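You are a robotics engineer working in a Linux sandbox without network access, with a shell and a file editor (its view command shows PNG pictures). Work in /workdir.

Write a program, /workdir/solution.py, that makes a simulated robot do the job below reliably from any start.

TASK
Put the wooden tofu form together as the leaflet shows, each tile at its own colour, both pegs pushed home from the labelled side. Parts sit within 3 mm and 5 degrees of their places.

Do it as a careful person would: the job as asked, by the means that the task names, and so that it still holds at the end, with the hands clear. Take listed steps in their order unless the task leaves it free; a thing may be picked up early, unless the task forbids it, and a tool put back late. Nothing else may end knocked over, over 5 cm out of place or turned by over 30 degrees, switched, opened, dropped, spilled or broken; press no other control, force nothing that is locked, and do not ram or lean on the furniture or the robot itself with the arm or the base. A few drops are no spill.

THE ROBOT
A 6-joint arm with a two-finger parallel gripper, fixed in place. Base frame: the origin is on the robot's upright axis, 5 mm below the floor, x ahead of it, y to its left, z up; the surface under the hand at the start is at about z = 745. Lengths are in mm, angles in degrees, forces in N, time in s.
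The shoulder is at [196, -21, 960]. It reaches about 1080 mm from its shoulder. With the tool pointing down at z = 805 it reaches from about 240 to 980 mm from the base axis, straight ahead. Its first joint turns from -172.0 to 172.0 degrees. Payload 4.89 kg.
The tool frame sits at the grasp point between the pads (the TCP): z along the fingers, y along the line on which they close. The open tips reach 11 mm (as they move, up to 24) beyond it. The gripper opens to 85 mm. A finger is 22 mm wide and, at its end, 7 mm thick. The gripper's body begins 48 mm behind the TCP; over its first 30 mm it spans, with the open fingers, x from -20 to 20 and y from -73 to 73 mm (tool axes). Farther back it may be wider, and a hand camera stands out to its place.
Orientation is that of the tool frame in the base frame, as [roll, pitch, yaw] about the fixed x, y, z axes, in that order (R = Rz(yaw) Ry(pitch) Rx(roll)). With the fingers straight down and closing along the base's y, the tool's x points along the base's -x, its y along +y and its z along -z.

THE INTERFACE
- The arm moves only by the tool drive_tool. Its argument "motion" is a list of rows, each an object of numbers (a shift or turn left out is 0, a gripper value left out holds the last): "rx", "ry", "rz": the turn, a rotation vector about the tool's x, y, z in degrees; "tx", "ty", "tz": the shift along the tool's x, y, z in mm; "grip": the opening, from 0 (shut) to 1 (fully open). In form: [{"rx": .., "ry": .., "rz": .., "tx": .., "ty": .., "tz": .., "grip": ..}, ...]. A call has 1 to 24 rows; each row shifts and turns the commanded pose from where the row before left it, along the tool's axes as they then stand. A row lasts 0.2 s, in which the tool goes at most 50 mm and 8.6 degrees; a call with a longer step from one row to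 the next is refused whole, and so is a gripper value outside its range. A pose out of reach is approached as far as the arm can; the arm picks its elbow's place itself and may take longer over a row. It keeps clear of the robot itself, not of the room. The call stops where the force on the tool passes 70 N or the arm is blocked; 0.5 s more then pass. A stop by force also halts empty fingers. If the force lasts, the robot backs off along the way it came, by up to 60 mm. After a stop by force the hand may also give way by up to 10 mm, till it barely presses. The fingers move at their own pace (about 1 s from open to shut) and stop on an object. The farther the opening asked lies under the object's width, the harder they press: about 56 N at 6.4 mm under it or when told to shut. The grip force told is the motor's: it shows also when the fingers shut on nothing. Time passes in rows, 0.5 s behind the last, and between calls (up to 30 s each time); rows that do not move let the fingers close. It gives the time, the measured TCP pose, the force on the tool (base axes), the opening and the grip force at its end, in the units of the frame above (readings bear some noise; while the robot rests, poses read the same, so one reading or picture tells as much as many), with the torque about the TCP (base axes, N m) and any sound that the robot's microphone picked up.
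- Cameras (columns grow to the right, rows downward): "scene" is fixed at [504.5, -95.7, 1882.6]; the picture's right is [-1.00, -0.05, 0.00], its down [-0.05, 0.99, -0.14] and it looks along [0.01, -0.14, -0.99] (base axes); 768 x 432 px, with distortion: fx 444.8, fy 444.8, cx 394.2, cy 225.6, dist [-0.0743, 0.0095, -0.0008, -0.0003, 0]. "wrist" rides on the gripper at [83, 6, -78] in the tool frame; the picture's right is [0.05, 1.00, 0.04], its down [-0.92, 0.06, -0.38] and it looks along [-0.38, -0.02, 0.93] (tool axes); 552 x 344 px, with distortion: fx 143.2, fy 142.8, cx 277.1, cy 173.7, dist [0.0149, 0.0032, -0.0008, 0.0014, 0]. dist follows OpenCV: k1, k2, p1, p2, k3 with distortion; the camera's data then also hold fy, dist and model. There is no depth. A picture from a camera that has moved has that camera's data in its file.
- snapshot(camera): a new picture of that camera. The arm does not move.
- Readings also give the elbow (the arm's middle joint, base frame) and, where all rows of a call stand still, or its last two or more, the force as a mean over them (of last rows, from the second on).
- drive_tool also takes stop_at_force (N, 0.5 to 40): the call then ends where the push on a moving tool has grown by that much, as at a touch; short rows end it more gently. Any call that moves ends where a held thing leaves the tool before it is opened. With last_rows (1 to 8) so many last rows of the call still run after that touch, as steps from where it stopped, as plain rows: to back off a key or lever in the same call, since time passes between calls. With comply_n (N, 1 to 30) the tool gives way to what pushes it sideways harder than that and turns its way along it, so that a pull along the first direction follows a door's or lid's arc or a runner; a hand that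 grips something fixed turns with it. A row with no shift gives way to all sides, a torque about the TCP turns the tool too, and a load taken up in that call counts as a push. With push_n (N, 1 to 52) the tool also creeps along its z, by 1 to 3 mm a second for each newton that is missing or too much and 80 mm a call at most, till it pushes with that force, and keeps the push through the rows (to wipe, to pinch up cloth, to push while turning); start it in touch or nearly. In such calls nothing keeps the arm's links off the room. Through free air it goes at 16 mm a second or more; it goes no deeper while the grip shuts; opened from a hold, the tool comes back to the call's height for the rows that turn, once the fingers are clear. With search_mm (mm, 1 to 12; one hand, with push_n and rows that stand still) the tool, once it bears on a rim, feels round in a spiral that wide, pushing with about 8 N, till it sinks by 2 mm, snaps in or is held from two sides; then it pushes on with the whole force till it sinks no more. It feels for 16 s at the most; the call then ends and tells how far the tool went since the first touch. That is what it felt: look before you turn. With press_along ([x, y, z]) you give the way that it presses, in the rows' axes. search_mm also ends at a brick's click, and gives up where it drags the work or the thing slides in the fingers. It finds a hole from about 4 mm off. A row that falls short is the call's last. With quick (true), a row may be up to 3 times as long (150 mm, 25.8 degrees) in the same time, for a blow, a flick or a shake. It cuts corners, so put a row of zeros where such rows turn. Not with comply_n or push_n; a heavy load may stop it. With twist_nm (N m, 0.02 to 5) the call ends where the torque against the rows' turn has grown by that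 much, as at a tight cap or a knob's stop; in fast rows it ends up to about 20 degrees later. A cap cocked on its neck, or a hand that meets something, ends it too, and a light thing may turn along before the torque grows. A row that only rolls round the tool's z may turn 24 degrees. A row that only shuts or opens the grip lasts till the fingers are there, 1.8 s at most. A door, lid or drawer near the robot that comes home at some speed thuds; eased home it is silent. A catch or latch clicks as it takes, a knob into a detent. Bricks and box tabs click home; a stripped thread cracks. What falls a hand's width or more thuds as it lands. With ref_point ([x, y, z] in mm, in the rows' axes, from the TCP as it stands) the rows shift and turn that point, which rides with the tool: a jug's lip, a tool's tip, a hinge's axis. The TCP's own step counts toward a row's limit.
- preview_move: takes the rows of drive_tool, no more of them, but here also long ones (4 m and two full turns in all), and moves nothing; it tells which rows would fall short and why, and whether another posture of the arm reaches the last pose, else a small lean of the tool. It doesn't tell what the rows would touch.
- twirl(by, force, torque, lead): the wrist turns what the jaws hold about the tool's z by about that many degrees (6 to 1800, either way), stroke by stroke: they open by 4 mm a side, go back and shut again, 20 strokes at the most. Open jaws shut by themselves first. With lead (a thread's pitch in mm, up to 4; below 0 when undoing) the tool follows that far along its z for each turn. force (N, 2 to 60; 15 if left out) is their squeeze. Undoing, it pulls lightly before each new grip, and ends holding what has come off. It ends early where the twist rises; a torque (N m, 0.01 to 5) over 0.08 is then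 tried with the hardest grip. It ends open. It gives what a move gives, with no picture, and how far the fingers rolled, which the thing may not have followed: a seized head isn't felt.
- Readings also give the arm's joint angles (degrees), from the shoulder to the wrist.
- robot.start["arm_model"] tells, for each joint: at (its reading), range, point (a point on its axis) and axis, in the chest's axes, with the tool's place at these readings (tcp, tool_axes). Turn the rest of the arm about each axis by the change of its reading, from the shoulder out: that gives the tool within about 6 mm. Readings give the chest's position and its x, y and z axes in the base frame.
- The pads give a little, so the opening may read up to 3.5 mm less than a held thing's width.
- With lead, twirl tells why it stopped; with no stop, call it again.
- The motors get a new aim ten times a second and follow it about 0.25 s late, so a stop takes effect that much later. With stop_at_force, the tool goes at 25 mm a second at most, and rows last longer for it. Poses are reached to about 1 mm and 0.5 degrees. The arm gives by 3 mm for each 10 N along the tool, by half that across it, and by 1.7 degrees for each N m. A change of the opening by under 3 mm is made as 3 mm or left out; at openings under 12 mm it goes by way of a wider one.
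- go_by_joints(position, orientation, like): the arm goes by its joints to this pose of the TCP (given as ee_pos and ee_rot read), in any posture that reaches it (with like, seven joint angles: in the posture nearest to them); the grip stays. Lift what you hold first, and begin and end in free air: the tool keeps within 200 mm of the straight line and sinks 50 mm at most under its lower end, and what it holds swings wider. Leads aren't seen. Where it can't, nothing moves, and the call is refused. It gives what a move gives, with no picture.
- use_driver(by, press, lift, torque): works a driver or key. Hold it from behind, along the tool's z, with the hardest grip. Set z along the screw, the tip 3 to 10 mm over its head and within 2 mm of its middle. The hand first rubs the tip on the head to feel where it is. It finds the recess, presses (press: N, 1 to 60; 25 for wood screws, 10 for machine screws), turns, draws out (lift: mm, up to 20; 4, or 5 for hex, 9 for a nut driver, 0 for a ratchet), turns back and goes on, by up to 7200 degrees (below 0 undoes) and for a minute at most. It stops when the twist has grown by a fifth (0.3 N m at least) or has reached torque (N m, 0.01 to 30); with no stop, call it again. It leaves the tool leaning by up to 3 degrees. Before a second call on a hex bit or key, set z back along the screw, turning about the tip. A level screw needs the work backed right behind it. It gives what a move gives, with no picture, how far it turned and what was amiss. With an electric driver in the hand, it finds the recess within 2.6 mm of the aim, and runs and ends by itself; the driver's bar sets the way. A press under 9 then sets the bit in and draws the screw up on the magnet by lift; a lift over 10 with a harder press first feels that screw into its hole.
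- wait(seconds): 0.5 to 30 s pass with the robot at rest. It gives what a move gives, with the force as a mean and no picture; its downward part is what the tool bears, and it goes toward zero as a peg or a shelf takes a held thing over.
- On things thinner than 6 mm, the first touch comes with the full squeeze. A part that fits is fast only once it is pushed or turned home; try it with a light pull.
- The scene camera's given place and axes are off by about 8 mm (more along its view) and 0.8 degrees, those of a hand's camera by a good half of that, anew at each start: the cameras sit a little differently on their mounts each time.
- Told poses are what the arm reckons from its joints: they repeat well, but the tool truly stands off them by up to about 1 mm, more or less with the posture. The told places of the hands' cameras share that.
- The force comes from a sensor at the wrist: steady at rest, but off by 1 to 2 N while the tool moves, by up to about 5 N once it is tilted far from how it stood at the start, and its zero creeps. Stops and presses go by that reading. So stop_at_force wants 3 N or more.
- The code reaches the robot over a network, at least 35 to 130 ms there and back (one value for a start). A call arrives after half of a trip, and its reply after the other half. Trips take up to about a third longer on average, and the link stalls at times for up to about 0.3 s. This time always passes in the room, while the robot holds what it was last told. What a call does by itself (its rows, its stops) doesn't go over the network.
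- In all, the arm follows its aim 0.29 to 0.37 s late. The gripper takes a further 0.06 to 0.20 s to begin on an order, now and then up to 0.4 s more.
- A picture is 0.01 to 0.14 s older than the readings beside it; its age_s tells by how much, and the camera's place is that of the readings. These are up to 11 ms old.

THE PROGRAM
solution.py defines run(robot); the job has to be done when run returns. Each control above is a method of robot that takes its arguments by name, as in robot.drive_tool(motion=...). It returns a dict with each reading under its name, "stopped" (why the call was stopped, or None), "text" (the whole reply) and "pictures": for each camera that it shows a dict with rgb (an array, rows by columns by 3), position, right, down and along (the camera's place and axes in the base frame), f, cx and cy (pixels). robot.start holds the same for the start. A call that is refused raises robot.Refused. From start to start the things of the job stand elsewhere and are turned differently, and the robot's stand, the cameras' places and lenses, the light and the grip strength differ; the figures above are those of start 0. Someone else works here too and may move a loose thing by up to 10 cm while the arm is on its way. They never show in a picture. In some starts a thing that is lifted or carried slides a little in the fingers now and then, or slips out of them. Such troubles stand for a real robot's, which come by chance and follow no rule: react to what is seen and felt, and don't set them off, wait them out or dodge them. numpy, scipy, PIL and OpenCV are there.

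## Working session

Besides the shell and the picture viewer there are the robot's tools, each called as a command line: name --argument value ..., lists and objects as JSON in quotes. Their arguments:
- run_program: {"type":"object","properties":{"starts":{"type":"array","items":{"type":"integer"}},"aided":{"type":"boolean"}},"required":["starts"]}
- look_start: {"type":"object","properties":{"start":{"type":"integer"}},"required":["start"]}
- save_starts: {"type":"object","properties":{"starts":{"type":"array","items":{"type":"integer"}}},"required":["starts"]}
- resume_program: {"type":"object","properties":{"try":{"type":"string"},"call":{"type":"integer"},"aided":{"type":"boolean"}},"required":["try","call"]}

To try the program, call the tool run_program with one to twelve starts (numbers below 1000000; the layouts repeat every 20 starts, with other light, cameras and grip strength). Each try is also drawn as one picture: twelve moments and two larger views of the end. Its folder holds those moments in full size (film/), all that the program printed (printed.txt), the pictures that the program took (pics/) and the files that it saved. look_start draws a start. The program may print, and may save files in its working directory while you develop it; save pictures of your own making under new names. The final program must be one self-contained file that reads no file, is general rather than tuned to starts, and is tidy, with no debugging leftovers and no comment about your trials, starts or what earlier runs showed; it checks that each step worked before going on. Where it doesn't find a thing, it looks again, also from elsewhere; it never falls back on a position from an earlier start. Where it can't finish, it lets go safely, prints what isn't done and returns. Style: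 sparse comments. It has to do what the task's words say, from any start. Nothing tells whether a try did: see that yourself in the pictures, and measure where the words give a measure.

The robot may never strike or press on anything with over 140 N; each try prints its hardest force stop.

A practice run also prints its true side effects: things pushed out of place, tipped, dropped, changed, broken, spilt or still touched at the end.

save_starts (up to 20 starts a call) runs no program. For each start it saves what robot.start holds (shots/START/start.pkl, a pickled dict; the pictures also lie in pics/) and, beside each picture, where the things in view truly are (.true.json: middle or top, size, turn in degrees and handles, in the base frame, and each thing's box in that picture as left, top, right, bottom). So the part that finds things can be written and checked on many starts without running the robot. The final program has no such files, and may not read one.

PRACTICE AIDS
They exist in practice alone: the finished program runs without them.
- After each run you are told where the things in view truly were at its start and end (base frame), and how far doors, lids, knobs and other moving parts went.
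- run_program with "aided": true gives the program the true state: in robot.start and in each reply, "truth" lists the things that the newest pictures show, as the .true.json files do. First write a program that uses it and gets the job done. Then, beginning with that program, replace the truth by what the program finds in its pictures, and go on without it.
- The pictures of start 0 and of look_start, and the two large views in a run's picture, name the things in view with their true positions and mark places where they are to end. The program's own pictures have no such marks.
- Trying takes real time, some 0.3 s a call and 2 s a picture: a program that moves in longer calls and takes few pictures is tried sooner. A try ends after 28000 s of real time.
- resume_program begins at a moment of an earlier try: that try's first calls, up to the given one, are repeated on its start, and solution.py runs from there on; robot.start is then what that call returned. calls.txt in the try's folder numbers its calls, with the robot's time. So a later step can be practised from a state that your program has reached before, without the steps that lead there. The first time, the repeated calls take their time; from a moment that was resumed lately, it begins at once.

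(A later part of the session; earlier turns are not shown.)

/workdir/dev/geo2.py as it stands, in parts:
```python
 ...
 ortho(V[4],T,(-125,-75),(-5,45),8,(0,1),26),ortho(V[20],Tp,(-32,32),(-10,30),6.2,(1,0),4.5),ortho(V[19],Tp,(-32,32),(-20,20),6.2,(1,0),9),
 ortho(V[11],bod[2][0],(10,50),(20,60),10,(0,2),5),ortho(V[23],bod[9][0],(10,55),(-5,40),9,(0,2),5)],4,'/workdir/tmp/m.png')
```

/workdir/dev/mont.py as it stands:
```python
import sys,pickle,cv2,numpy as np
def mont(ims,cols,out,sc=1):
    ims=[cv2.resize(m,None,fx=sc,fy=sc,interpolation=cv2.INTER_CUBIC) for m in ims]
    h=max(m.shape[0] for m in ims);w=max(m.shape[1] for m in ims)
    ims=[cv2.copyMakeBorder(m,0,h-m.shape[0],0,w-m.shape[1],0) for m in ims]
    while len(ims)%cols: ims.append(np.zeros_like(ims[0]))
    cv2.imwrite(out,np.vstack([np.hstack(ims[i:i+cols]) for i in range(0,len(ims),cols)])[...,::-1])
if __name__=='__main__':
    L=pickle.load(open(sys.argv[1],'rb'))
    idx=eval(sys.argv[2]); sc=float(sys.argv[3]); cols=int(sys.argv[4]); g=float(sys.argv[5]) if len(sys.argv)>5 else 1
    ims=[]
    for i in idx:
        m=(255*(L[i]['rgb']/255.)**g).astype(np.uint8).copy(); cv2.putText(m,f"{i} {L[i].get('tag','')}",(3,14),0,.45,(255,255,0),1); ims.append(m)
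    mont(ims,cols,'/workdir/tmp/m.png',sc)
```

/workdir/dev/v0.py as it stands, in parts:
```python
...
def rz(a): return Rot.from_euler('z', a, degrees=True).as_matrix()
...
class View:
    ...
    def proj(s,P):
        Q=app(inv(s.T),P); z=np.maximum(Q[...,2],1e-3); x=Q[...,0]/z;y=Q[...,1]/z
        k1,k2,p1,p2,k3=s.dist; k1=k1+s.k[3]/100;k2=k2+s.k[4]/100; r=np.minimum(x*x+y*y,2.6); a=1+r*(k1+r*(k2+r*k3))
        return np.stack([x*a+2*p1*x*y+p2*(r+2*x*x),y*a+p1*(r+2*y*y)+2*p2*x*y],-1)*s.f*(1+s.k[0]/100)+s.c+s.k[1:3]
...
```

run_program --starts '[16]' --aided true

```text
start 16: the program ran to its end; ended at 82 s after 53 calls; force stops 0; side effects: none; picture: runs/005_start16/film.png
truly, at the start (base frame, mm): mould base middle [666.0, -260.0, 807.0], turned -117.0 degrees; mould side middle [948.0, -48.0, 775.0], turned 54.0 degrees; mould side middle [908.0, -18.0, 775.0], turned 54.0 degrees; green pattern tile middle [254.0, -467.0, 748.0], turned 96.0 degrees; press block middle [300.0, -384.0, 771.0], turned 150.0 degrees; yellow pattern tile middle [409.0, -305.0, 759.0], turned 143.0 degrees; press block middle [442.0, -451.0, 779.0], turned -53.0 degrees; red pattern tile middle [360.0, -422.0, 764.0], turned -122.0 degrees; press block middle [365.0, -503.0, 779.0], turned -35.0 degrees; cross board middle [545.0, -457.0, 772.0], turned 58.0 degrees; cross board middle [508.0, -433.0, 772.0], turned 85.0 degrees; cross board middle [472.0, -574.0, 772.0], turned 58.0 degrees; cross board middle [430.0, -564.0, 772.0], turned 48.0 degrees; press bar middle [851.0, 31.0, 758.0], turned 44.0 degrees; locking peg middle [834.0, 74.0, 759.0], turned -77.0 degrees; locking peg middle [631.0, -110.0, 751.0], turned 173.0 degrees
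truly, at the end (base frame, mm): mould base middle [674.0, -264.0, 807.0], turned -117.0 degrees; mould side middle [948.0, -48.0, 775.0], turned 54.0 degrees; mould side middle [908.0, -18.0, 775.0], turned 54.0 degrees; green pattern tile middle [254.0, -467.0, 748.0], turned 96.0 degrees; press block middle [300.0, -384.0, 771.0], turned 150.0 degrees; yellow pattern tile middle [409.0, -305.0, 759.0], turned 143.0 degrees; press block middle [442.0, -451.0, 779.0], turned -53.0 degrees; red pattern tile middle [360.0, -422.0, 764.0], turned -122.0 degrees; press block middle [365.0, -503.0, 779.0], turned -35.0 degrees; cross board middle [545.0, -457.0, 772.0], turned 58.0 degrees; cross board middle [508.0, -433.0, 772.0], turned 85.0 degrees; cross board middle [472.0, -574.0, 772.0], turned 58.0 degrees; cross board middle [430.0, -564.0, 772.0], turned 48.0 degrees; press bar middle [851.0, 31.0, 758.0], turned 44.0 degrees; locking peg middle [834.0, 74.0, 759.0], turned -77.0 degrees; locking peg middle [631.0, -110.0, 751.0], turned 173.0 degrees
0.04, -0.11, 0.01]
finger_gap: 0.0
finger_force: 26.6
joint angles: [-35.6, 32.2, 0.0, 104.6, 136.7, 90.0, -35.6]
elbow: [248.0, -125.9, 1319.9]
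joints allow a turn about the tool's z of: [210.0, -140.0]
chest position: [-0.0, 0.1, 960.2]
chest axes: [[1.0, 0.0, 0.0], [0.0, 1.0, 0.0], [0.0, 0.0, 1.0]]
stopped in row 18: the force on the tool changed by as much as was asked; the commanded pose now lies on the row's line, as far along as the tool got
zero 1.2 [  0.25   0.2  -29.5 ] [-180.0, 0.0, -180.0] [-0.9, -0.2, 0.1] [0.03, -0.12, 0.01] 0.0 28.4 
up 0.9 [  0.35   0.2  -24.3 ] [-180.0, 0.0, -180.0] [-0.3, -0.4, -0.7] [0.06, -0.03, 0.01] 0.0 27.6 
touch 3.7 [ -0.45  -0.3  -29.7 ] [-180.0, 0.0, -180.0] [0.2, -0.4, -0.2] [0.05, 0.02, 0.01] 0.0 26.5 stopped in row 15: the force on the tool changed by as much as was asked; the commanded pose now lies on the row's line, as far along as the tool got
zero 1.1 [ -0.35  -0.3  -29.7 ] [-180.0, 0.0, -180.0] [0.0, -0.3, -0.1] [0.03, 0.0, 0.02] 0.0 26.0 
push 1.8 [ -0.35  -0.3  -29.8 ] [-180.0, 0.0, -180.0] [-2.2, 1.0, 9.1] [0.09, 0.05, 0.0] 0.0 24.8 
zero 1.2 [ -0.35  -0.3  -29.8 ] [-180.0, 0.0, -180.0] [-2.2, 1.3, 9.3] [0.05, 0.06, 0.02] 0.0 24.3 
search 16.9 [ -0.55  -3.3  -29.7 ] [-180.0, 0.3, -179.0] [2.2, 0.2, 5.6] [0.13, -0.14, 0.0] 0.0 24.7 
clock: 65.9
ee_pos: [620.9, -240.6, 792.3]
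ee_rot: [-180.0, 0.3, -179.0]
contact_force: [2.2, 0.2, 5.6]
mean force: [-1.0, -0.09, 7.74]
ft_torque: [0.13, -0.14, 0.0]
finger_gap: 0.0
finger_force: 24.7
joint angles: [-36.0, 32.2, 0.0, 104.7, 137.1, 89.8, -36.9]
elbow: [246.9, -127.1, 1319.8]
joints allow a turn about the tool's z of: [210.0, -140.0]
the tool went since the first touch: [-0.2, -2.9, 0.1]
chest position: [-0.0, 0.2, 960.2]
chest axes: [[1.0, 0.0, 0.0], [0.0, 1.0, -0.0001], [0.0, 0.0001, 1.0]]
up 1.6 [ -1.75  -2.9  128.1 ] [-179.9, 0.4, -180.0] [-0.5, 0.1, -0.5] [-0.01, -0.07, 0.0] 0.0 28.6 
side 4.4 [15.  -7.6 -0.2] [-179.7, -0.2, 153.0] [-1.0, -0.3, -0.9] [0.03, -0.14, -0.01] 0.0 28.2 
side 1.5 [17.4 -9.4 -0.1] [-179.7, -0.3, 153.0] [-3.5, 0.7, 0.9] [0.01, -0.1, -0.01] 0.0 25.0 
side 1.6 [ 21.7 -11.1   0.1] [-179.7, -0.3, 153.0] [-3.5, 0.7, 0.5] [0.04, -0.12, -0.01] 0.0 25.0 
side 1.6 [ 25.4 -13.4   0.3] [-179.7, -0.2, 153.0] [-3.6, 1.1, -0.3] [0.0, -0.05, 0.0] 0.0 24.8 
back 0.9 [16.6 -8.7  0. ] [-179.7, -0.2, 153.0] [0.2, -0.5, -0.7] [0.09, 0.04, 0.0] 0.0 27.6 
up 1.6 [ 17.8  -9.1 159.5] [-179.7, -0.1, 153.0] [-0.4, 0.2, -0.4] [-0.03, -0.05, 0.0] 0.0 28.1
```

```bash
cd /workdir; head -36 runs/005_start16/printed.txt
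```

```text
[-0.25  0.3  -0.6 ]
zero 0.9 [-0.15  0.2  -0.3 ] [180.0, 0.0, 180.0] [-0.3, -0.2, -0.3] [0.03, -0.05, 0.01] 85.2 0.2 
zero 1.0 [-0.15  0.2  -0.4 ] [180.0, 0.0, 180.0] [-0.4, -0.6, 0.3] [0.09, -0.04, 0.01] 85.2 0.1 
ty.3 1.0 [-0.15  0.2  -0.4 ] [180.0, 0.0, 180.0] [-0.4, -0.4, 0.0] [0.05, -0.05, 0.0] 85.2 0.0 
ty.3 0.9 [-0.15  0.2  -0.4 ] [180.0, 0.0, 180.0] [-0.4, -0.4, -0.2] [0.06, -0.05, 0.01] 85.2 0.0 
ty.3 1.0 [-0.15  0.2  -0.4 ] [180.0, 0.0, 180.0] [-0.2, -0.3, 0.0] [0.04, -0.02, 0.01] 85.2 0.0 
ty.3 0.9 [-0.05  1.2  -0.5 ] [180.0, 0.0, 180.0] [-0.5, -0.5, -0.1] [0.06, -0.06, 0.0] 85.2 0.1 
ty-.3 1.0 [-0.05  1.2  -0.4 ] [180.0, 0.0, 180.0] [-0.2, -0.5, -0.6] [0.07, -0.02, 0.01] 85.2 0.0 
ty-.3 1.0 [-0.35  0.3  -0.5 ] [180.0, 0.0, 180.0] [-0.2, 0.1, 0.2] [-0.01, -0.02, 0.01] 85.2 0.0 
ty-.3 0.9 [-0.35  0.3  -0.5 ] [180.0, 0.0, 180.0] [-0.1, 0.1, 0.1] [-0.02, -0.01, 0.01] 85.2 0.1 
ty-.3 1.0 [-0.35  0.3  -0.5 ] [180.0, 0.0, 180.0] [-0.2, -0.1, 0.0] [0.01, -0.03, 0.01] 85.2 0.0 
tx.3 0.9 [-0.35  0.3  -0.5 ] [180.0, 0.0, 180.0] [-0.3, 0.0, -0.1] [0.0, -0.04, 0.01] 85.2 0.1 
tx.3 1.0 [-0.35  0.3  -0.5 ] [180.0, 0.0, 180.0] [-0.1, -0.1, 0.0] [0.01, -0.02, 0.02] 85.2 0.0 
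tx.3 0.9 [-0.55 -0.4  -0.5 ] [180.0, 0.0, 180.0] [-0.2, -0.2, 0.0] [0.03, -0.03, 0.02] 85.2 0.1 
tx-.3 1.0 [-0.55 -0.4  -0.5 ] [180.0, 0.0, 180.0] [-0.5, -0.3, -0.1] [0.04, -0.07, 0.02] 85.2 0.1 
tx-.3 0.9 [-0.55 -0.4  -0.5 ] [180.0, 0.0, 180.0] [-0.4, -0.3, -0.2] [0.04, -0.05, 0.02] 85.2 0.0 
tx-.3 1.0 [ 0.45 -0.1  -0.4 ] [180.0, 0.0, 180.0] [-0.9, -0.3, 0.0] [0.05, -0.12, 0.01] 85.2 0.0 
rz.2 1.0 [ 0.35 -0.3  -0.2 ] [180.0, 0.0, 180.0] [-0.7, -0.3, 0.0] [0.04, -0.09, 0.01] 85.2 0.0 
rz.2 0.9 [ 0.35 -0.3  -0.2 ] [-180.0, 0.0, 179.5] [-0.3, -0.3, 0.2] [0.04, -0.04, 0.01] 85.2 0.0 
rz.2 1.0 [ 0.35 -0.2  -0.2 ] [-180.0, 0.0, 179.5] [-0.6, 0.1, -0.1] [-0.02, -0.08, 0.01] 85.2 0.1 
rz-.2 0.9 [ 0.35 -0.2  -0.2 ] [-180.0, 0.0, 179.5] [-0.7, -0.2, -0.3] [0.02, -0.1, 0.01] 85.2 0.0 
rz-.2 1.0 [ 0.35 -0.2  -0.2 ] [-180.0, 0.0, 179.5] [-0.6, 0.0, -0.3] [-0.01, -0.09, 0.01] 85.2 0.1 
rz-.2 0.9 [ 0.35 -0.2  -0.2 ] [-180.0, 0.0, -180.0] [-0.9, -0.1, -0.2] [0.01, -0.13, 0.0] 85.2 0.0 
ty40 1.0 [ 0.15 39.4  -0.4 ] [-179.8, 0.1, -180.0] [-0.4, 0.0, -0.4] [0.01, -0.06, 0.0] 85.2 0.0 
ty-40 1.0 [-0.15 -0.2  -0.6 ] [179.9, 0.0, 180.0] [-0.8, 0.0, -1.0] [0.0, -0.11, 0.0] 85.2 0.1 
ty40 1.1 [-0.05 39.9  -0.5 ] [-179.9, 0.0, -180.0] [-0.9, -0.9, -0.8] [0.12, -0.13, 0.0] 85.2 0.1 
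ty-40 0.9 [ 0.25  0.1  -0.7 ] [179.9, 0.0, -180.0] [-0.6, -0.3, -0.5] [0.03, -0.08, 0.0] 85.2 0.1 
up 1.0 [ 0.55  0.1  19.7 ] [-180.0, 0.0, -180.0] [-0.1, -0.3, -0.4] [0.04, -0.01, 0.0] 85.2 0.0 
dn 0.9 [ 0.15  0.   -0.4 ] [-180.0, 0.0, -180.0] [-0.5, -0.4, -0.3] [0.06, -0.06, 0.01] 85.2 0.0 
g.5 1.8 [ 0.15  0.   -0.4 ] [-180.0, 0.0, -180.0] [-0.4, 0.0, -0.1] [0.0, -0.05, 0.01] 42.8 0.1 
g.2 1.7 [ 0.15  0.1  -0.4 ] [-180.0, 0.0, -180.0] [-0.3, -0.2, -0.2] [0.03, -0.04, 0.02] 16.8 0.0 
g0 1.4 [ 0.15  0.1  -0.4 ] [-180.0, 0.0, -180.0] [-0.2, -0.3, 0.2] [0.04, -0.03, 0.02] 0.0 28.1 
touch 4.2 [  0.25   0.2  -29.5 ] [-180.0, 0.0, -180.0] [-0.7, -0.4, 0.1] [0.04, -0.11, 0.01] 0.0 26.6 stopped in row 18: the force on the tool changed by as much as was asked; the commanded pose now lies on the row's line, as far along as the tool got
clock: 39.1
ee_pos: [621.7, -237.1, 792.5]
ee_rot: [-180.0, 0.0, -180.0]
```

save_starts --starts '[20,21,22,23,24,25,26,27,28,29,30,31,32,33,34,35,36,37,38,39]'

```text
shots/20: start.pkl, pics/000_scene.true.json, pics/000_wrist.true.json
shots/21: start.pkl, pics/000_scene.true.json, pics/000_wrist.true.json
shots/22: start.pkl, pics/000_scene.true.json, pics/000_wrist.true.json
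shots/23: start.pkl, pics/000_scene.true.json, pics/000_wrist.true.json
shots/24: start.pkl, pics/000_scene.true.json, pics/000_wrist.true.json
shots/25: start.pkl, pics/000_scene.true.json, pics/000_wrist.true.json
shots/26: start.pkl, pics/000_scene.true.json, pics/000_wrist.true.json
shots/27: start.pkl, pics/000_scene.true.json, pics/000_wrist.true.json
shots/28: start.pkl, pics/000_scene.true.json, pics/000_wrist.true.json
shots/29: start.pkl, pics/000_scene.true.json, pics/000_wrist.true.json
shots/30: start.pkl, pics/000_scene.true.json, pics/000_wrist.true.json
shots/31: start.pkl, pics/000_scene.true.json, pics/000_wrist.true.json
shots/32: start.pkl, pics/000_scene.true.json, pics/000_wrist.true.json
shots/33: start.pkl, pics/000_scene.true.json, pics/000_wrist.true.json
shots/34: start.pkl, pics/000_scene.true.json, pics/000_wrist.true.json
shots/35: start.pkl, pics/000_scene.true.json, pics/000_wrist.true.json
shots/36: start.pkl, pics/000_scene.true.json, pics/000_wrist.true.json
shots/37: start.pkl, pics/000_scene.true.json, pics/000_wrist.true.json
shots/38: start.pkl, pics/000_scene.true.json, pics/000_wrist.true.json
shots/39: start.pkl, pics/000_scene.true.json, pics/000_wrist.true.json
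```

```bash
cd /workdir; cat > dev/stat.py <<'EOF'
import pickle,json,numpy as np,cv2,sys
from v0 import *; from mont import mont
from scipy.spatial.distance import cdist
def truth(i):
    T={}
    for c in ('scene','wrist'):
        for t in json.load(open(f'/workdir/shots/{i}/pics/000_{c}.true.json'))['things']: T[(t['name'],tuple(t['centre']))]=t
    return list(T.values())
def outline(t):
    a,b=np.array(t['size'][:2])/2;c=np.array([[a,b],[-a,b],[-a,-b],[a,-b],[a,b]])
    return np.concatenate([np.linspace(c[i],c[i+1],80) for i in range(4)])@rz(t['yaw'])[:2,:2].T+t['centre'][:2]
ims=[]
for i in range(20,40):
    T=truth(i);O=[outline(t) for t in T];b=T[0];b0=truth(i-20)[0]
    g=sorted((round(cdist(O[a],O[c]).min()),T[a]['name'][-5:],T[c]['name'][-5:]) for a in range(len(T)) for c in range(a))
    print(i,len(T),np.subtract(b['centre'],b0['centre']),b['yaw']-b0['yaw'],b['size'][0],[(t['name'][-4:],t['tilt']) for t in T if t['tilt']],' '.join('%d:%s/%s'%x for x in g if x[0]<16))
    v=View(pickle.load(open(f'/workdir/shots/{i}/start.pkl','rb'))['pictures']['scene'])
    X,Y=np.meshgrid(np.arange(-700,700,3.5),np.arange(1250,250,-3.5));a=np.degrees(np.arctan2(b['centre'][1],b['centre'][0]))
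    u=v.proj(np.stack([X,Y,X*0+755],-1)@rz(a-90).T).astype(np.float32);m=cv2.remap(v.rgb,u[...,0],u[...,1],1);cv2.putText(m,str(i),(3,16),0,.6,(255,255,0),1);ims.append(m)
mont(ims,4,'/workdir/tmp/m.png')
EOF
mv dev/stat.py dev/lay.py; cd dev; python3 lay.py
```

```text
20 16 [0. 0. 0.] 0.0 305.0 [('tile', 14), ('tile', 21)] 13:board/block 14:board/board
21 16 [0. 0. 0.] 0.0 270.0 [] 13:board/board
22 16 [-1.  0.  0.] 0.0 305.0 [('tile', 11), ('tile', 14)] 12:s bar/ side
23 16 [0. 0. 0.] 0.0 281.0 [] 14:board/board 15:block/block
24 16 [0. 0. 0.] 0.0 281.0 [] 
25 16 [0. 0. 0.] 0.0 301.0 [] 9:g peg/s bar
26 16 [0. 0. 0.] 0.0 280.0 [] 13:block/ tile
27 16 [0. 0. 0.] 0.0 306.0 [('tile', 9)] 11:s bar/ side 13: tile/block 15:board/block 15:board/board
28 16 [0. 0. 0.] 0.0 271.0 [] 12:board/board 13:s bar/ side 15:board/block
29 16 [0. 0. 0.] 0.0 281.0 [] 
30 16 [0. 0. 0.] 0.0 310.0 [] 14:board/board
31 16 [0. 0. 0.] 0.0 282.0 [('tile', 14), ('tile', 31), ('tile', 32)] 2:block/ tile
32 16 [0. 0. 0.] 0.0 288.0 [('tile', 14)] 5:g peg/s bar
33 16 [0. 1. 0.] 0.0 305.0 [('tile', 12), ('tile', 15)] 6:g peg/s bar 14:board/block
34 16 [0. 0. 0.] 0.0 298.0 [('tile', 14), ('tile', 10)] 
35 16 [0. 0. 0.] 0.0 280.0 [(' peg', 23)] 15:s bar/ tile
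36 16 [0. 0. 0.] 0.0 287.0 [('tile', 14)] 4:g peg/s bar 12:board/board 13:g peg/ base
37 16 [0. 0. 0.] 0.0 293.0 [('tile', 21), (' peg', 14)] 
38 16 [0. 0. 0.] 0.0 313.0 [('tile', 14), ('tile', 16)] 12: tile/ tile
39 16 [0. 0. 0.] 0.0 295.0 [] 14:board/board 15:board/block 15:board/board
```

View /workdir/tmp/m.png

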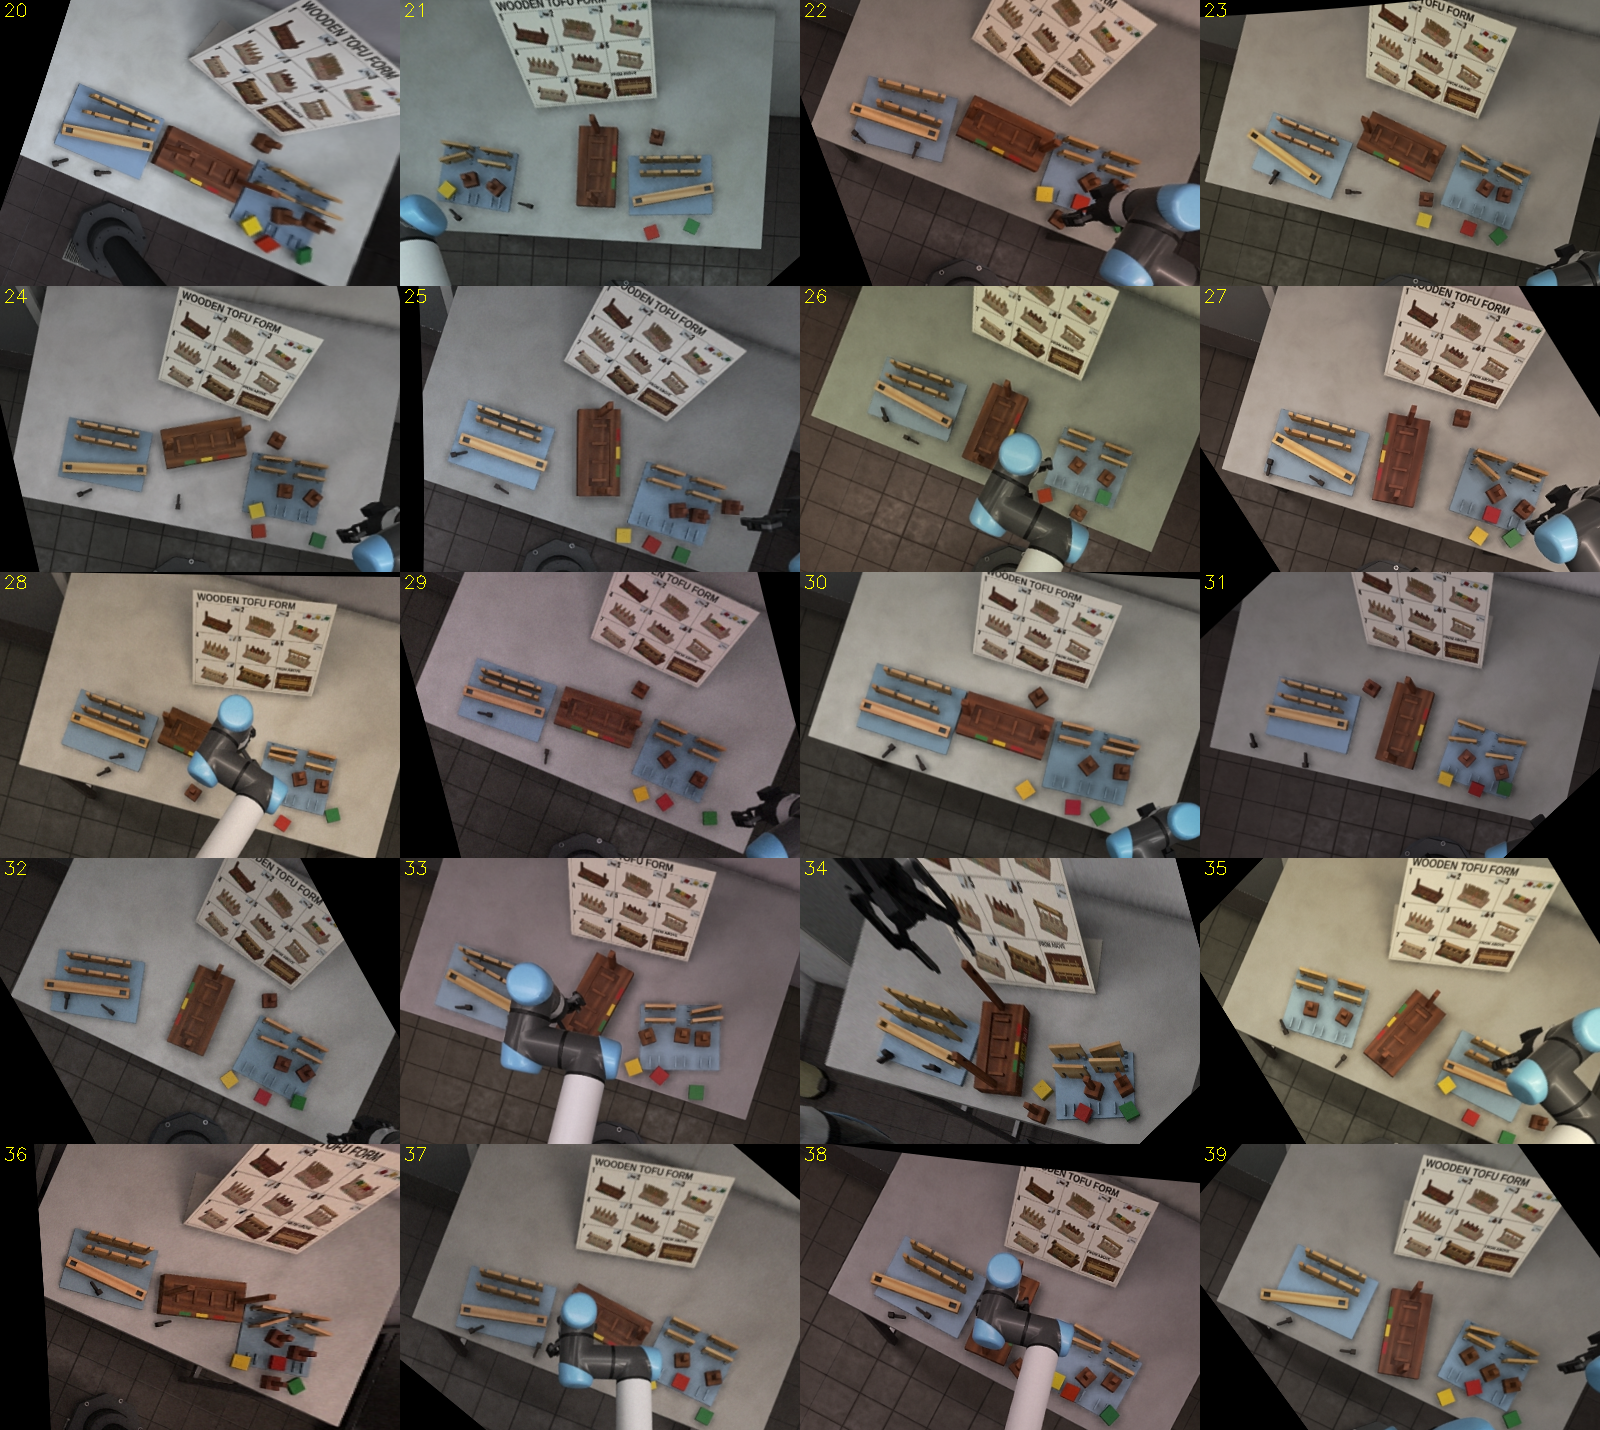

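```bash
cd /workdir; mkdir -p src; cat > src/a_geom.py <<'EOF'
"""Assembles the wooden tofu form: sides, tiles, cross boards, press blocks, bar, pegs.

Lengths are in mm and angles in degrees. Poses are 4 x 4 matrices.
"""
import itertools

import cv2
import numpy as np
from numpy.linalg import inv, norm
from scipy.spatial.transform import Rotation

# ---------------------------------------------------------------- geometry

X, Y, Z = np.eye(3)
DOWN = np.diag([-1.0, 1.0, -1.0, 1.0])


def pose(axes, place):
    T = np.eye(4)
    T[:3, :3], T[:3, 3] = axes, place
    return T


def shift(v):
    return pose(np.eye(3), v)


def turn(v):
    return pose(cv2.Rodrigues(np.radians(np.asarray(v, float)))[0], 0)


def screw(v):
    return shift(v[:3]) @ turn(v[3:6])


def unscrew(T):
    return np.r_[T[:3, 3], Rotation.from_matrix(T[:3, :3]).as_rotvec(degrees=True)]


def apply(T, points):
    return np.asarray(points) @ T[:3, :3].T + T[:3, 3]


def unit(v):
    return v / np.maximum(norm(v, axis=-1, keepdims=True), 1e-9)


def heading(v):
    return np.degrees(np.arctan2(v[1], v[0]))


def angle(a, b):
    return np.degrees(np.arctan2(norm(np.cross(a, b)), a @ b))


def wrap(a, period=360):
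    return (a + period / 2) % period - period / 2


def swing(a, b):
    """The shortest rotation vector that takes direction a to direction b."""
    return unit(np.cross(a, b)) * angle(a, b)


def about(point, T):
    return shift(point) @ T @ shift(-np.asarray(point))


def box(length, width, z0, z1, x=0, y=0):
    return [[x - length / 2, y - width / 2, z0], [x + length / 2, y + width / 2, z1]]


def corners(boxes):
    return np.array([c for b in boxes for c in itertools.product(*np.transpose(b))])


def skin(boxes, step):
    """Points on the faces of boxes."""
    found = []
    for lo, hi in boxes:
        lines = [np.linspace(a, b, int((b - a) / step) + 2) for a, b in zip(lo, hi)]
        grid = np.stack(np.meshgrid(*lines), -1).reshape(-1, 3)
        found.append(grid[((grid == lo) | (grid == hi)).any(1)])
    return np.concatenate(found)


def box_distance(points, boxes):
    """Signed distance from each point to the nearest box."""
    d = np.maximum(boxes[:, 0] - points[:, None], points[:, None] - boxes[:, 1])
    return (norm(np.maximum(d, 0), axis=2) + np.minimum(d.max(2), 0)).min(1)


def blocked(eye, points, boxes, reach=1.0):
    """Which rays from the eye to the points (or reach times as far) pass through a box."""
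    d = points - eye
    d = 1 / np.where(abs(d) < 1e-9, 1e-9, d)
    near, far = 0.0, reach
    for k in range(3):
        a = np.outer(d[:, k], boxes[:, 0, k] + 0.05 - eye[k])
        b = np.outer(d[:, k], boxes[:, 1, k] - 0.05 - eye[k])
        near, far = np.maximum(near, np.minimum(a, b)), np.minimum(far, np.maximum(a, b))
    return (near < far).any(1)


EOF
cat > src/d_arm.py <<'EOF'
# ---------------------------------------------------------------- arm


class Arm:
    """Moves the tool to poses in the base frame, and takes pictures."""

    def __init__(self, robot):
        self.robot = robot
        self.read(robot.start)
        self.aim = self.tool
        self.lens = Lens()
        self.mounts = [inv(self.tool) @ told_pose(robot.start["pictures"]["wrist"])]
        self.mount = self.mounts[0]
        model = robot.start["arm_model"]
        joint, axis = np.array(model["point"]), np.array(model["axis"])
        flat = joint - np.outer((joint - joint[0]) @ axis[1], axis[1])
        along = np.array(model["tool_axes"])[2]
        self.shoulder = joint[0] + robot.start["chest position"]
        self.span = norm(flat[3] - flat[1]) + norm(flat[4] - flat[3])
        self.hand_length = (model["tcp"] - joint[5]) @ along
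        wrist = model["tcp"] - along * self.hand_length
        self.side_offset = (wrist - joint[0]) @ axis[1]
        self.wrist_offset = norm(wrist - joint[5])

    def read(self, reply):
        self.reply = reply
        self.tool = pose(Rotation.from_euler("xyz", reply["ee_rot"], degrees=True).as_matrix(), reply["ee_pos"])
        self.gap = reply["finger_gap"]
        self.force = np.array(reply.get("mean force", reply["contact_force"]))
        self.torque = np.array(reply["ft_torque"])

    def posture(self, T):
        """The arm's heading, its spare reach and the last joint's roll at a tool pose."""
        wrist = apply(T, -Z * self.hand_length) - self.shoulder
        way = heading(wrist) - np.degrees(np.arcsin(self.side_offset / max(norm(wrist[:2]), 150)))
        left = turn(Z * way)[:3, 1]
        out = unit(np.cross(T[:3, 2], left))
        spare = self.span - norm(wrist - left * self.side_offset - out * self.wrist_offset)
        return way, spare, heading([-T[:3, 0] @ out, -T[:3, 1] @ out])

    def reaches(self, T, spare=8):
        _, left_over, roll = self.posture(T)
        inner = min(norm((apply(T, -Z * d) - self.shoulder)[:2]) for d in (0, self.hand_length))
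        return left_over > spare and abs(roll) < 168 and inner > 270

    def within_reach(self, T):
        inward = unit((self.shoulder - T[:3, 3]) * [1, 1, 0])
        for _ in range(40):
            if self.posture(T)[1] > 12:
                break
            T = shift(inward * 8) @ T
        return T

    def line(self, a, b, step=45):
        move = unscrew(inv(a) @ b)
        n = int(max(norm(move[:3]) / step, norm(move[3:]) / min(8, step))) + 1
        return [a @ screw(move * i / n) for i in range(1, n + 1)]

    def arc(self, a, b, step=45):
        """Poses from a to b that turn the hand the way round that its last joint allows."""
        ends = []
        for T in (a, b):
            lean = swing(-Z, T[:3, 2])
            way = self.posture(T)[0]
            yaw = heading(-(turn(-lean) @ T)[:3, 0])
            ends.append(np.r_[T[:3, 3], lean, way + wrap(yaw - way)])
        d = ends[1] - ends[0]
        n = int(max(norm(d[:3]) / step, (norm(d[3:6]) + abs(d[6])) / 8)) + 1
        return [shift(v[:3]) @ turn(v[3:6]) @ turn(Z * v[6]) @ DOWN for v in np.linspace(*ends, n + 1)[1:]]

    def follow(self, path, gap=None, **options):
        """Drives through the poses. Returns why the arm stopped short, or None."""
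        path = list(path) + [path[-1]] * 2
        for first in range(0, len(path), 24):
            leg = [self.aim] + path[first:first + 24]
            rows = [dict(zip(("tx", "ty", "tz", "rx", "ry", "rz"), unscrew(inv(a) @ b).round(4).tolist()))
                    for a, b in zip(leg, leg[1:])]
            if gap is not None:
                rows[0]["grip"] = float(np.clip(gap / OPEN, 0, 1))
            self.read(self.robot.drive_tool(motion=rows, **options))
            self.aim = leg[-1]
            if self.reply["stopped"]:
                fine = [T for a, b in zip(leg, leg[1:]) for T in [a] + self.line(a, b, 0.2)]
                self.aim = min(fine, key=lambda T: norm((T - self.tool) * [100, 100, 100, 1]))
            error = unscrew(inv(self.aim) @ self.tool)
            if norm(error) > 3 and (self.reply["stopped"] or norm(self.force) < 6):
                self.aim = self.tool
            if self.reply["stopped"]:
                return self.reply["stopped"]
        if not options and norm(self.force) < 3:
            self.aim = self.aim @ screw(0.25 * unscrew(inv(self.aim) @ self.tool))
        return None

    def move(self, T, step=45, **options):
        return self.follow(self.line(self.aim, T, step), **options)

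    def grip(self, gap):
        self.read(self.robot.drive_tool(motion=[{"grip": float(np.clip(gap / OPEN, 0, 1))}, {}, {}]))

    def rest(self, rows=3):
        self.read(self.robot.drive_tool(motion=[{}] * rows))

    def facing(self, point, distance, way, dip):
        """The tool pose from which the camera sees a point along a heading, dip degrees downward."""
        ray = (self.mount @ turn(X * 4))[:3, 2]
        T = turn(Z * way) @ turn(Y * (dip - 90 + np.degrees(np.arctan2(-ray[0], ray[2])))) @ DOWN
        return shift(point - apply(T, self.mount[:3, 3] + ray * distance)) @ T

    def picture(self):
        data = self.robot.snapshot(camera="wrist")["pictures"]["wrist"]
        self.mounts.append(inv(self.tool) @ told_pose(data))
        first = self.mounts[0]
        self.mount = first @ screw(np.median([unscrew(inv(first) @ m) for m in self.mounts[:30]], 0))
        return View(data, self.lens, told_pose(data) @ inv(self.mount), self.gap)


EOF
cat src/a_geom.py src/d_arm.py > solution.py; cat >> solution.py <<'EOF'
import pickle
OPEN=85
class Lens: pass
def told_pose(d): return pose(Rotation.from_matrix(np.array([d['right'],d['down'],d['along']]).T).as_matrix(),d['position'])
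def View(data,lens,tool,gap): return dict(data,tool=tool,gap=gap)
def run(robot):
    a=Arm(robot); log=[]
    T=robot.start['truth']; b=T[0]; z0=b['foot_top_z'][0]; c=np.r_[b['centre'][:2],z0]
    def look(tag,*k):
        G=a.within_reach(a.facing(*k))
        up=lambda T:a.within_reach(shift(Z*max(0,z0+190-T[2,3]))@T)
        s=a.follow(a.line(a.aim,up(a.aim))+a.arc(up(a.aim),up(G))+a.line(up(G),G))
        if s or abs(a.posture(a.tool)[2]+a.reply['joint angles'][6])>1: print(tag,s,a.posture(a.tool),a.reply['joint angles'])
        log.append(dict(a.picture(),tag=tag,goal=G,meas=a.tool))
    az=heading(c-a.shoulder)
    for r,dip,ds in ((520,82,(-50,-25,0,25,50)),(780,80,(40,20,0,-20,-40))):
        for d in ds:
            look('survey',np.r_[a.shoulder[:2],z0]+turn(Z*(az+d))[:3,0]*r,370,az+d,dip)
    for d,dip,dist in ((-160,70,250),(-85,55,260),(0,88,280),(0,48,260),(70,55,260),(140,70,250)):
        look('calib',c+Z*40,dist,az+d,dip)
    for i,t in enumerate(T):
        if t['tilt'] or i in (1,4,9,13,14,15):
            for d in (-35,35): look(i,np.array(t['centre']),230 if t['size'][0]>200 else 190,heading(t['centre']-a.shoulder)+d,62)
    pickle.dump(dict(log=log,truth=T,start=robot.start,mount=a.mount),open('log.pkl','wb'))
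EOF
```

```text
(no output)
```

run_program --starts '[0,1,11,35]' --aided true

```text
start 0: the program ran to its end; ended at 124 s after 66 calls; force stops 0; side effects: none; picture: runs/007_start0/film.png
truly, at the start (base frame, mm): mould base middle [625.0, -291.0, 813.0], turned -141.0 degrees; mould side middle [917.0, -118.0, 779.0], turned 42.0 degrees; mould side middle [890.0, -82.0, 779.0], turned 50.0 degrees; green pattern tile middle [192.0, -476.0, 762.0], turned 160.0 degrees; press block middle [596.0, -520.0, 775.0], turned 121.0 degrees; yellow pattern tile middle [367.0, -349.0, 768.0], turned -87.0 degrees; press block middle [349.0, -462.0, 783.0], turned 152.0 degrees; red pattern tile middle [282.0, -380.0, 760.0], turned -154.0 degrees; press block middle [284.0, -548.0, 783.0], turned -144.0 degrees; cross board middle [474.0, -529.0, 776.0], turned 36.0 degrees; cross board middle [446.0, -465.0, 776.0], turned 38.0 degrees; cross board middle [377.0, -599.0, 776.0], turned 42.0 degrees; cross board middle [324.0, -575.0, 776.0], turned 42.0 degrees; press bar middle [847.0, -31.0, 761.0], turned 54.0 degrees; locking peg middle [833.0, 149.0, 754.0], turned 172.0 degrees; locking peg middle [736.0, 31.0, 754.0], turned 157.0 degrees
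truly, at the end (base frame, mm): mould base middle [625.0, -291.0, 813.0], turned -141.0 degrees; mould side middle [917.0, -118.0, 779.0], turned 42.0 degrees; mould side middle [890.0, -82.0, 779.0], turned 50.0 degrees; green pattern tile middle [192.0, -476.0, 762.0], turned 160.0 degrees; press block middle [596.0, -520.0, 775.0], turned 121.0 degrees; yellow pattern tile middle [367.0, -349.0, 768.0], turned -87.0 degrees; press block middle [349.0, -462.0, 783.0], turned 152.0 degrees; red pattern tile middle [282.0, -380.0, 760.0], turned -154.0 degrees; press block middle [284.0, -548.0, 783.0], turned -144.0 degrees; cross board middle [474.0, -529.0, 776.0], turned 36.0 degrees; cross board middle [446.0, -465.0, 776.0], turned 38.0 degrees; cross board middle [377.0, -599.0, 776.0], turned 42.0 degrees; cross board middle [324.0, -575.0, 776.0], turned 42.0 degrees; press bar middle [847.0, -31.0, 761.0], turned 54.0 degrees; locking peg middle [833.0, 149.0, 754.0], turned 172.0 degrees; locking peg middle [736.0, 31.0, 754.0], turned 157.0 degrees

start 1: the program ran to its end; ended at 110 s after 58 calls; force stops 0; side effects: none; picture: runs/007_start1/film.png
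truly, at the start (base frame, mm): mould base middle [487.0, -431.0, 807.0], turned -44.0 degrees; mould side middle [338.0, -632.0, 777.0], turned 50.0 degrees; mould side middle [303.0, -602.0, 777.0], turned 50.0 degrees; green pattern tile middle [122.0, -542.0, 752.0], turned -157.0 degrees; press block middle [430.0, -653.0, 773.0], turned -143.0 degrees; yellow pattern tile middle [760.0, 3.0, 767.0], turned 9.0 degrees; press block middle [735.0, -78.0, 781.0], turned -118.0 degrees; red pattern tile middle [197.0, -424.0, 752.0], turned 67.0 degrees; press block middle [659.0, -126.0, 781.0], turned -83.0 degrees; cross board middle [842.0, -126.0, 774.0], turned 39.0 degrees; cross board middle [816.0, -94.0, 774.0], turned 64.0 degrees; cross board middle [741.0, -208.0, 774.0], turned 39.0 degrees; cross board middle [715.0, -176.0, 774.0], turned 39.0 degrees; press bar middle [245.0, -564.0, 761.0], turned 59.0 degrees; locking peg middle [690.0, 45.0, 755.0], turned -86.0 degrees; locking peg middle [555.0, -159.0, 755.0], turned -57.0 degrees
truly, at the end (base frame, mm): mould base middle [487.0, -431.0, 807.0], turned -44.0 degrees; mould side middle [338.0, -632.0, 777.0], turned 50.0 degrees; mould side middle [303.0, -602.0, 777.0], turned 50.0 degrees; green pattern tile middle [122.0, -542.0, 752.0], turned -157.0 degrees; press block middle [430.0, -653.0, 773.0], turned -143.0 degrees; yellow pattern tile middle [760.0, 3.0, 767.0], turned 9.0 degrees; press block middle [735.0, -78.0, 781.0], turned -118.0 degrees; red pattern tile middle [197.0, -424.0, 752.0], turned 67.0 degrees; press block middle [659.0, -126.0, 781.0], turned -83.0 degrees; cross board middle [842.0, -126.0, 774.0], turned 39.0 degrees; cross board middle [816.0,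 -94.0, 774.0], turned 64.0 degrees; cross board middle [741.0, -208.0, 774.0], turned 39.0 degrees; cross board middle [715.0, -176.0, 774.0], turned 39.0 degrees; press bar middle [245.0, -564.0, 761.0], turned 59.0 degrees; locking peg middle [690.0, 45.0, 755.0], turned -86.0 degrees; locking peg middle [555.0, -159.0, 755.0], turned -57.0 degrees

start 11: the program ran to its end; ended at 136 s after 69 calls; force stops 0; side effects: none; picture: runs/007_start11/film.png
truly, at the start (base frame, mm): mould base middle [576.0, -410.0, 794.0], turned -51.0 degrees; mould side middle [857.0, -224.0, 763.0], turned 41.0 degrees; mould side middle [825.0, -187.0, 763.0], turned 41.0 degrees; green pattern tile middle [192.0, -570.0, 749.0], turned -50.0 degrees; press block middle [756.0, -389.0, 759.0], turned -157.0 degrees; yellow pattern tile middle [341.0, -416.0, 747.0], turned -64.0 degrees; press block middle [356.0, -523.0, 767.0], turned -78.0 degrees; red pattern tile middle [247.0, -484.0, 747.0], turned 117.0 degrees; press block middle [245.0, -593.0, 767.0], turned 68.0 degrees; cross board middle [436.0, -600.0, 760.0], turned 36.0 degrees; cross board middle [413.0, -547.0, 760.0], turned 48.0 degrees; cross board middle [310.0, -684.0, 760.0], turned 47.0 degrees; cross board middle [293.0, -618.0, 760.0], turned 47.0 degrees; press bar middle [801.0, -143.0, 747.0], turned 44.0 degrees; locking peg middle [854.0, 68.0, 740.0], turned -107.0 degrees; locking peg middle [686.0, -47.0, 740.0], turned -122.0 degrees
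truly, at the end (base frame, mm): mould base middle [576.0, -410.0, 794.0], turned -51.0 degrees; mould side middle [857.0, -224.0, 763.0], turned 41.0 degrees; mould side middle [825.0, -187.0, 763.0], turned 41.0 degrees; green pattern tile middle [192.0, -570.0, 749.0], turned -50.0 degrees; press block middle [756.0, -389.0, 759.0], turned -157.0 degrees; yellow pattern tile middle [341.0, -416.0, 747.0], turned -64.0 degrees; press block middle [356.0, -523.0, 767.0], turned -78.0 degrees; red pattern tile middle [247.0, -484.0, 747.0], turned 117.0 degrees; press block middle [245.0, -593.0, 767.0], turned 68.0 degrees; cross board middle [436.0, -600.0, 760.0], turned 36.0 degrees; cross board middle [413.0, -547.0, 760.0], turned 48.0 degrees; cross board middle [310.0, -684.0, 760.0], turned 47.0 degrees; cross board middle [293.0, -618.0, 760.0], turned 47.0 degrees; press bar middle [801.0, -143.0, 747.0], turned 44.0 degrees; locking peg middle [854.0, 68.0, 740.0], turned -107.0 degrees; locking peg middle [686.0, -47.0, 740.0], turned -122.0 degrees

start 35: the program ran to its end; ended at 111 s after 58 calls; force stops 0; side effects: none; picture: runs/007_start35/film.png
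truly, at the start (base frame, mm): mould base middle [594.0, -158.0, 812.0], turned 125.0 degrees; mould side middle [439.0, -452.0, 781.0], turned 48.0 degrees; mould side middle [403.0, -420.0, 781.0], turned 48.0 degrees; green pattern tile middle [150.0, -407.0, 755.0], turned 143.0 degrees; press block middle [176.0, -523.0, 777.0], turned 149.0 degrees; yellow pattern tile middle [383.0, -252.0, 762.0], turned 112.0 degrees; press block middle [760.0, 131.0, 784.0], turned 62.0 degrees; red pattern tile middle [253.0, -306.0, 755.0], turned 136.0 degrees; press block middle [703.0, 28.0, 784.0], turned 133.0 degrees; cross board middle [867.0, 92.0, 778.0], turned 58.0 degrees; cross board middle [831.0, 115.0, 778.0], turned 58.0 degrees; cross board middle [795.0, -22.0, 778.0], turned 58.0 degrees; cross board middle [758.0, 1.0, 778.0], turned 58.0 degrees; press bar middle [369.0, -378.0, 764.0], turned 53.0 degrees; locking peg middle [728.0, 239.0, 766.0], turned -85.0 degrees; locking peg middle [561.0, 80.0, 758.0], turned 33.0 degrees
truly, at the end (base frame, mm): mould base middle [594.0, -158.0, 812.0], turned 125.0 degrees; mould side middle [439.0, -452.0, 781.0], turned 48.0 degrees; mould side middle [403.0, -420.0, 781.0], turned 48.0 degrees; green pattern tile middle [150.0, -407.0, 755.0], turned 143.0 degrees; press block middle [176.0, -523.0, 777.0], turned 149.0 degrees; yellow pattern tile middle [383.0, -252.0, 762.0], turned 112.0 degrees; press block middle [760.0, 131.0, 784.0], turned 62.0 degrees; red pattern tile middle [253.0, -306.0, 755.0], turned 136.0 degrees; press block middle [703.0, 28.0, 784.0], turned 133.0 degrees; cross board middle [867.0, 92.0, 778.0], turned 58.0 degrees; cross board middle [831.0, 115.0, 778.0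], turned 58.0 degrees; cross board middle [795.0, -22.0, 778.0], turned 58.0 degrees; cross board middle [758.0, 1.0, 778.0], turned 58.0 degrees; press bar middle [369.0, -378.0, 764.0], turned 53.0 degrees; locking peg middle [728.0, 239.0, 766.0], turned -85.0 degrees; locking peg middle [561.0, 80.0, 758.0], turned 33.0 degrees
```

```bash
cd /workdir
python3 - <<'EOF'
import sys;sys.path.insert(0,'dev')
from mont import *
ims=[]
for s,idx in ((0,(1,6,16)),(1,(1,7,12)),(11,(1,8,22)),(35,(3,7,24))):
    L=pickle.load(open(f'runs/007_start{s}/log.pkl','rb'))['log']
    ims+=[L[i]['rgb'] for i in idx]
mont(ims,3,'tmp/m.png')
EOF
```

```text
(no output)
```

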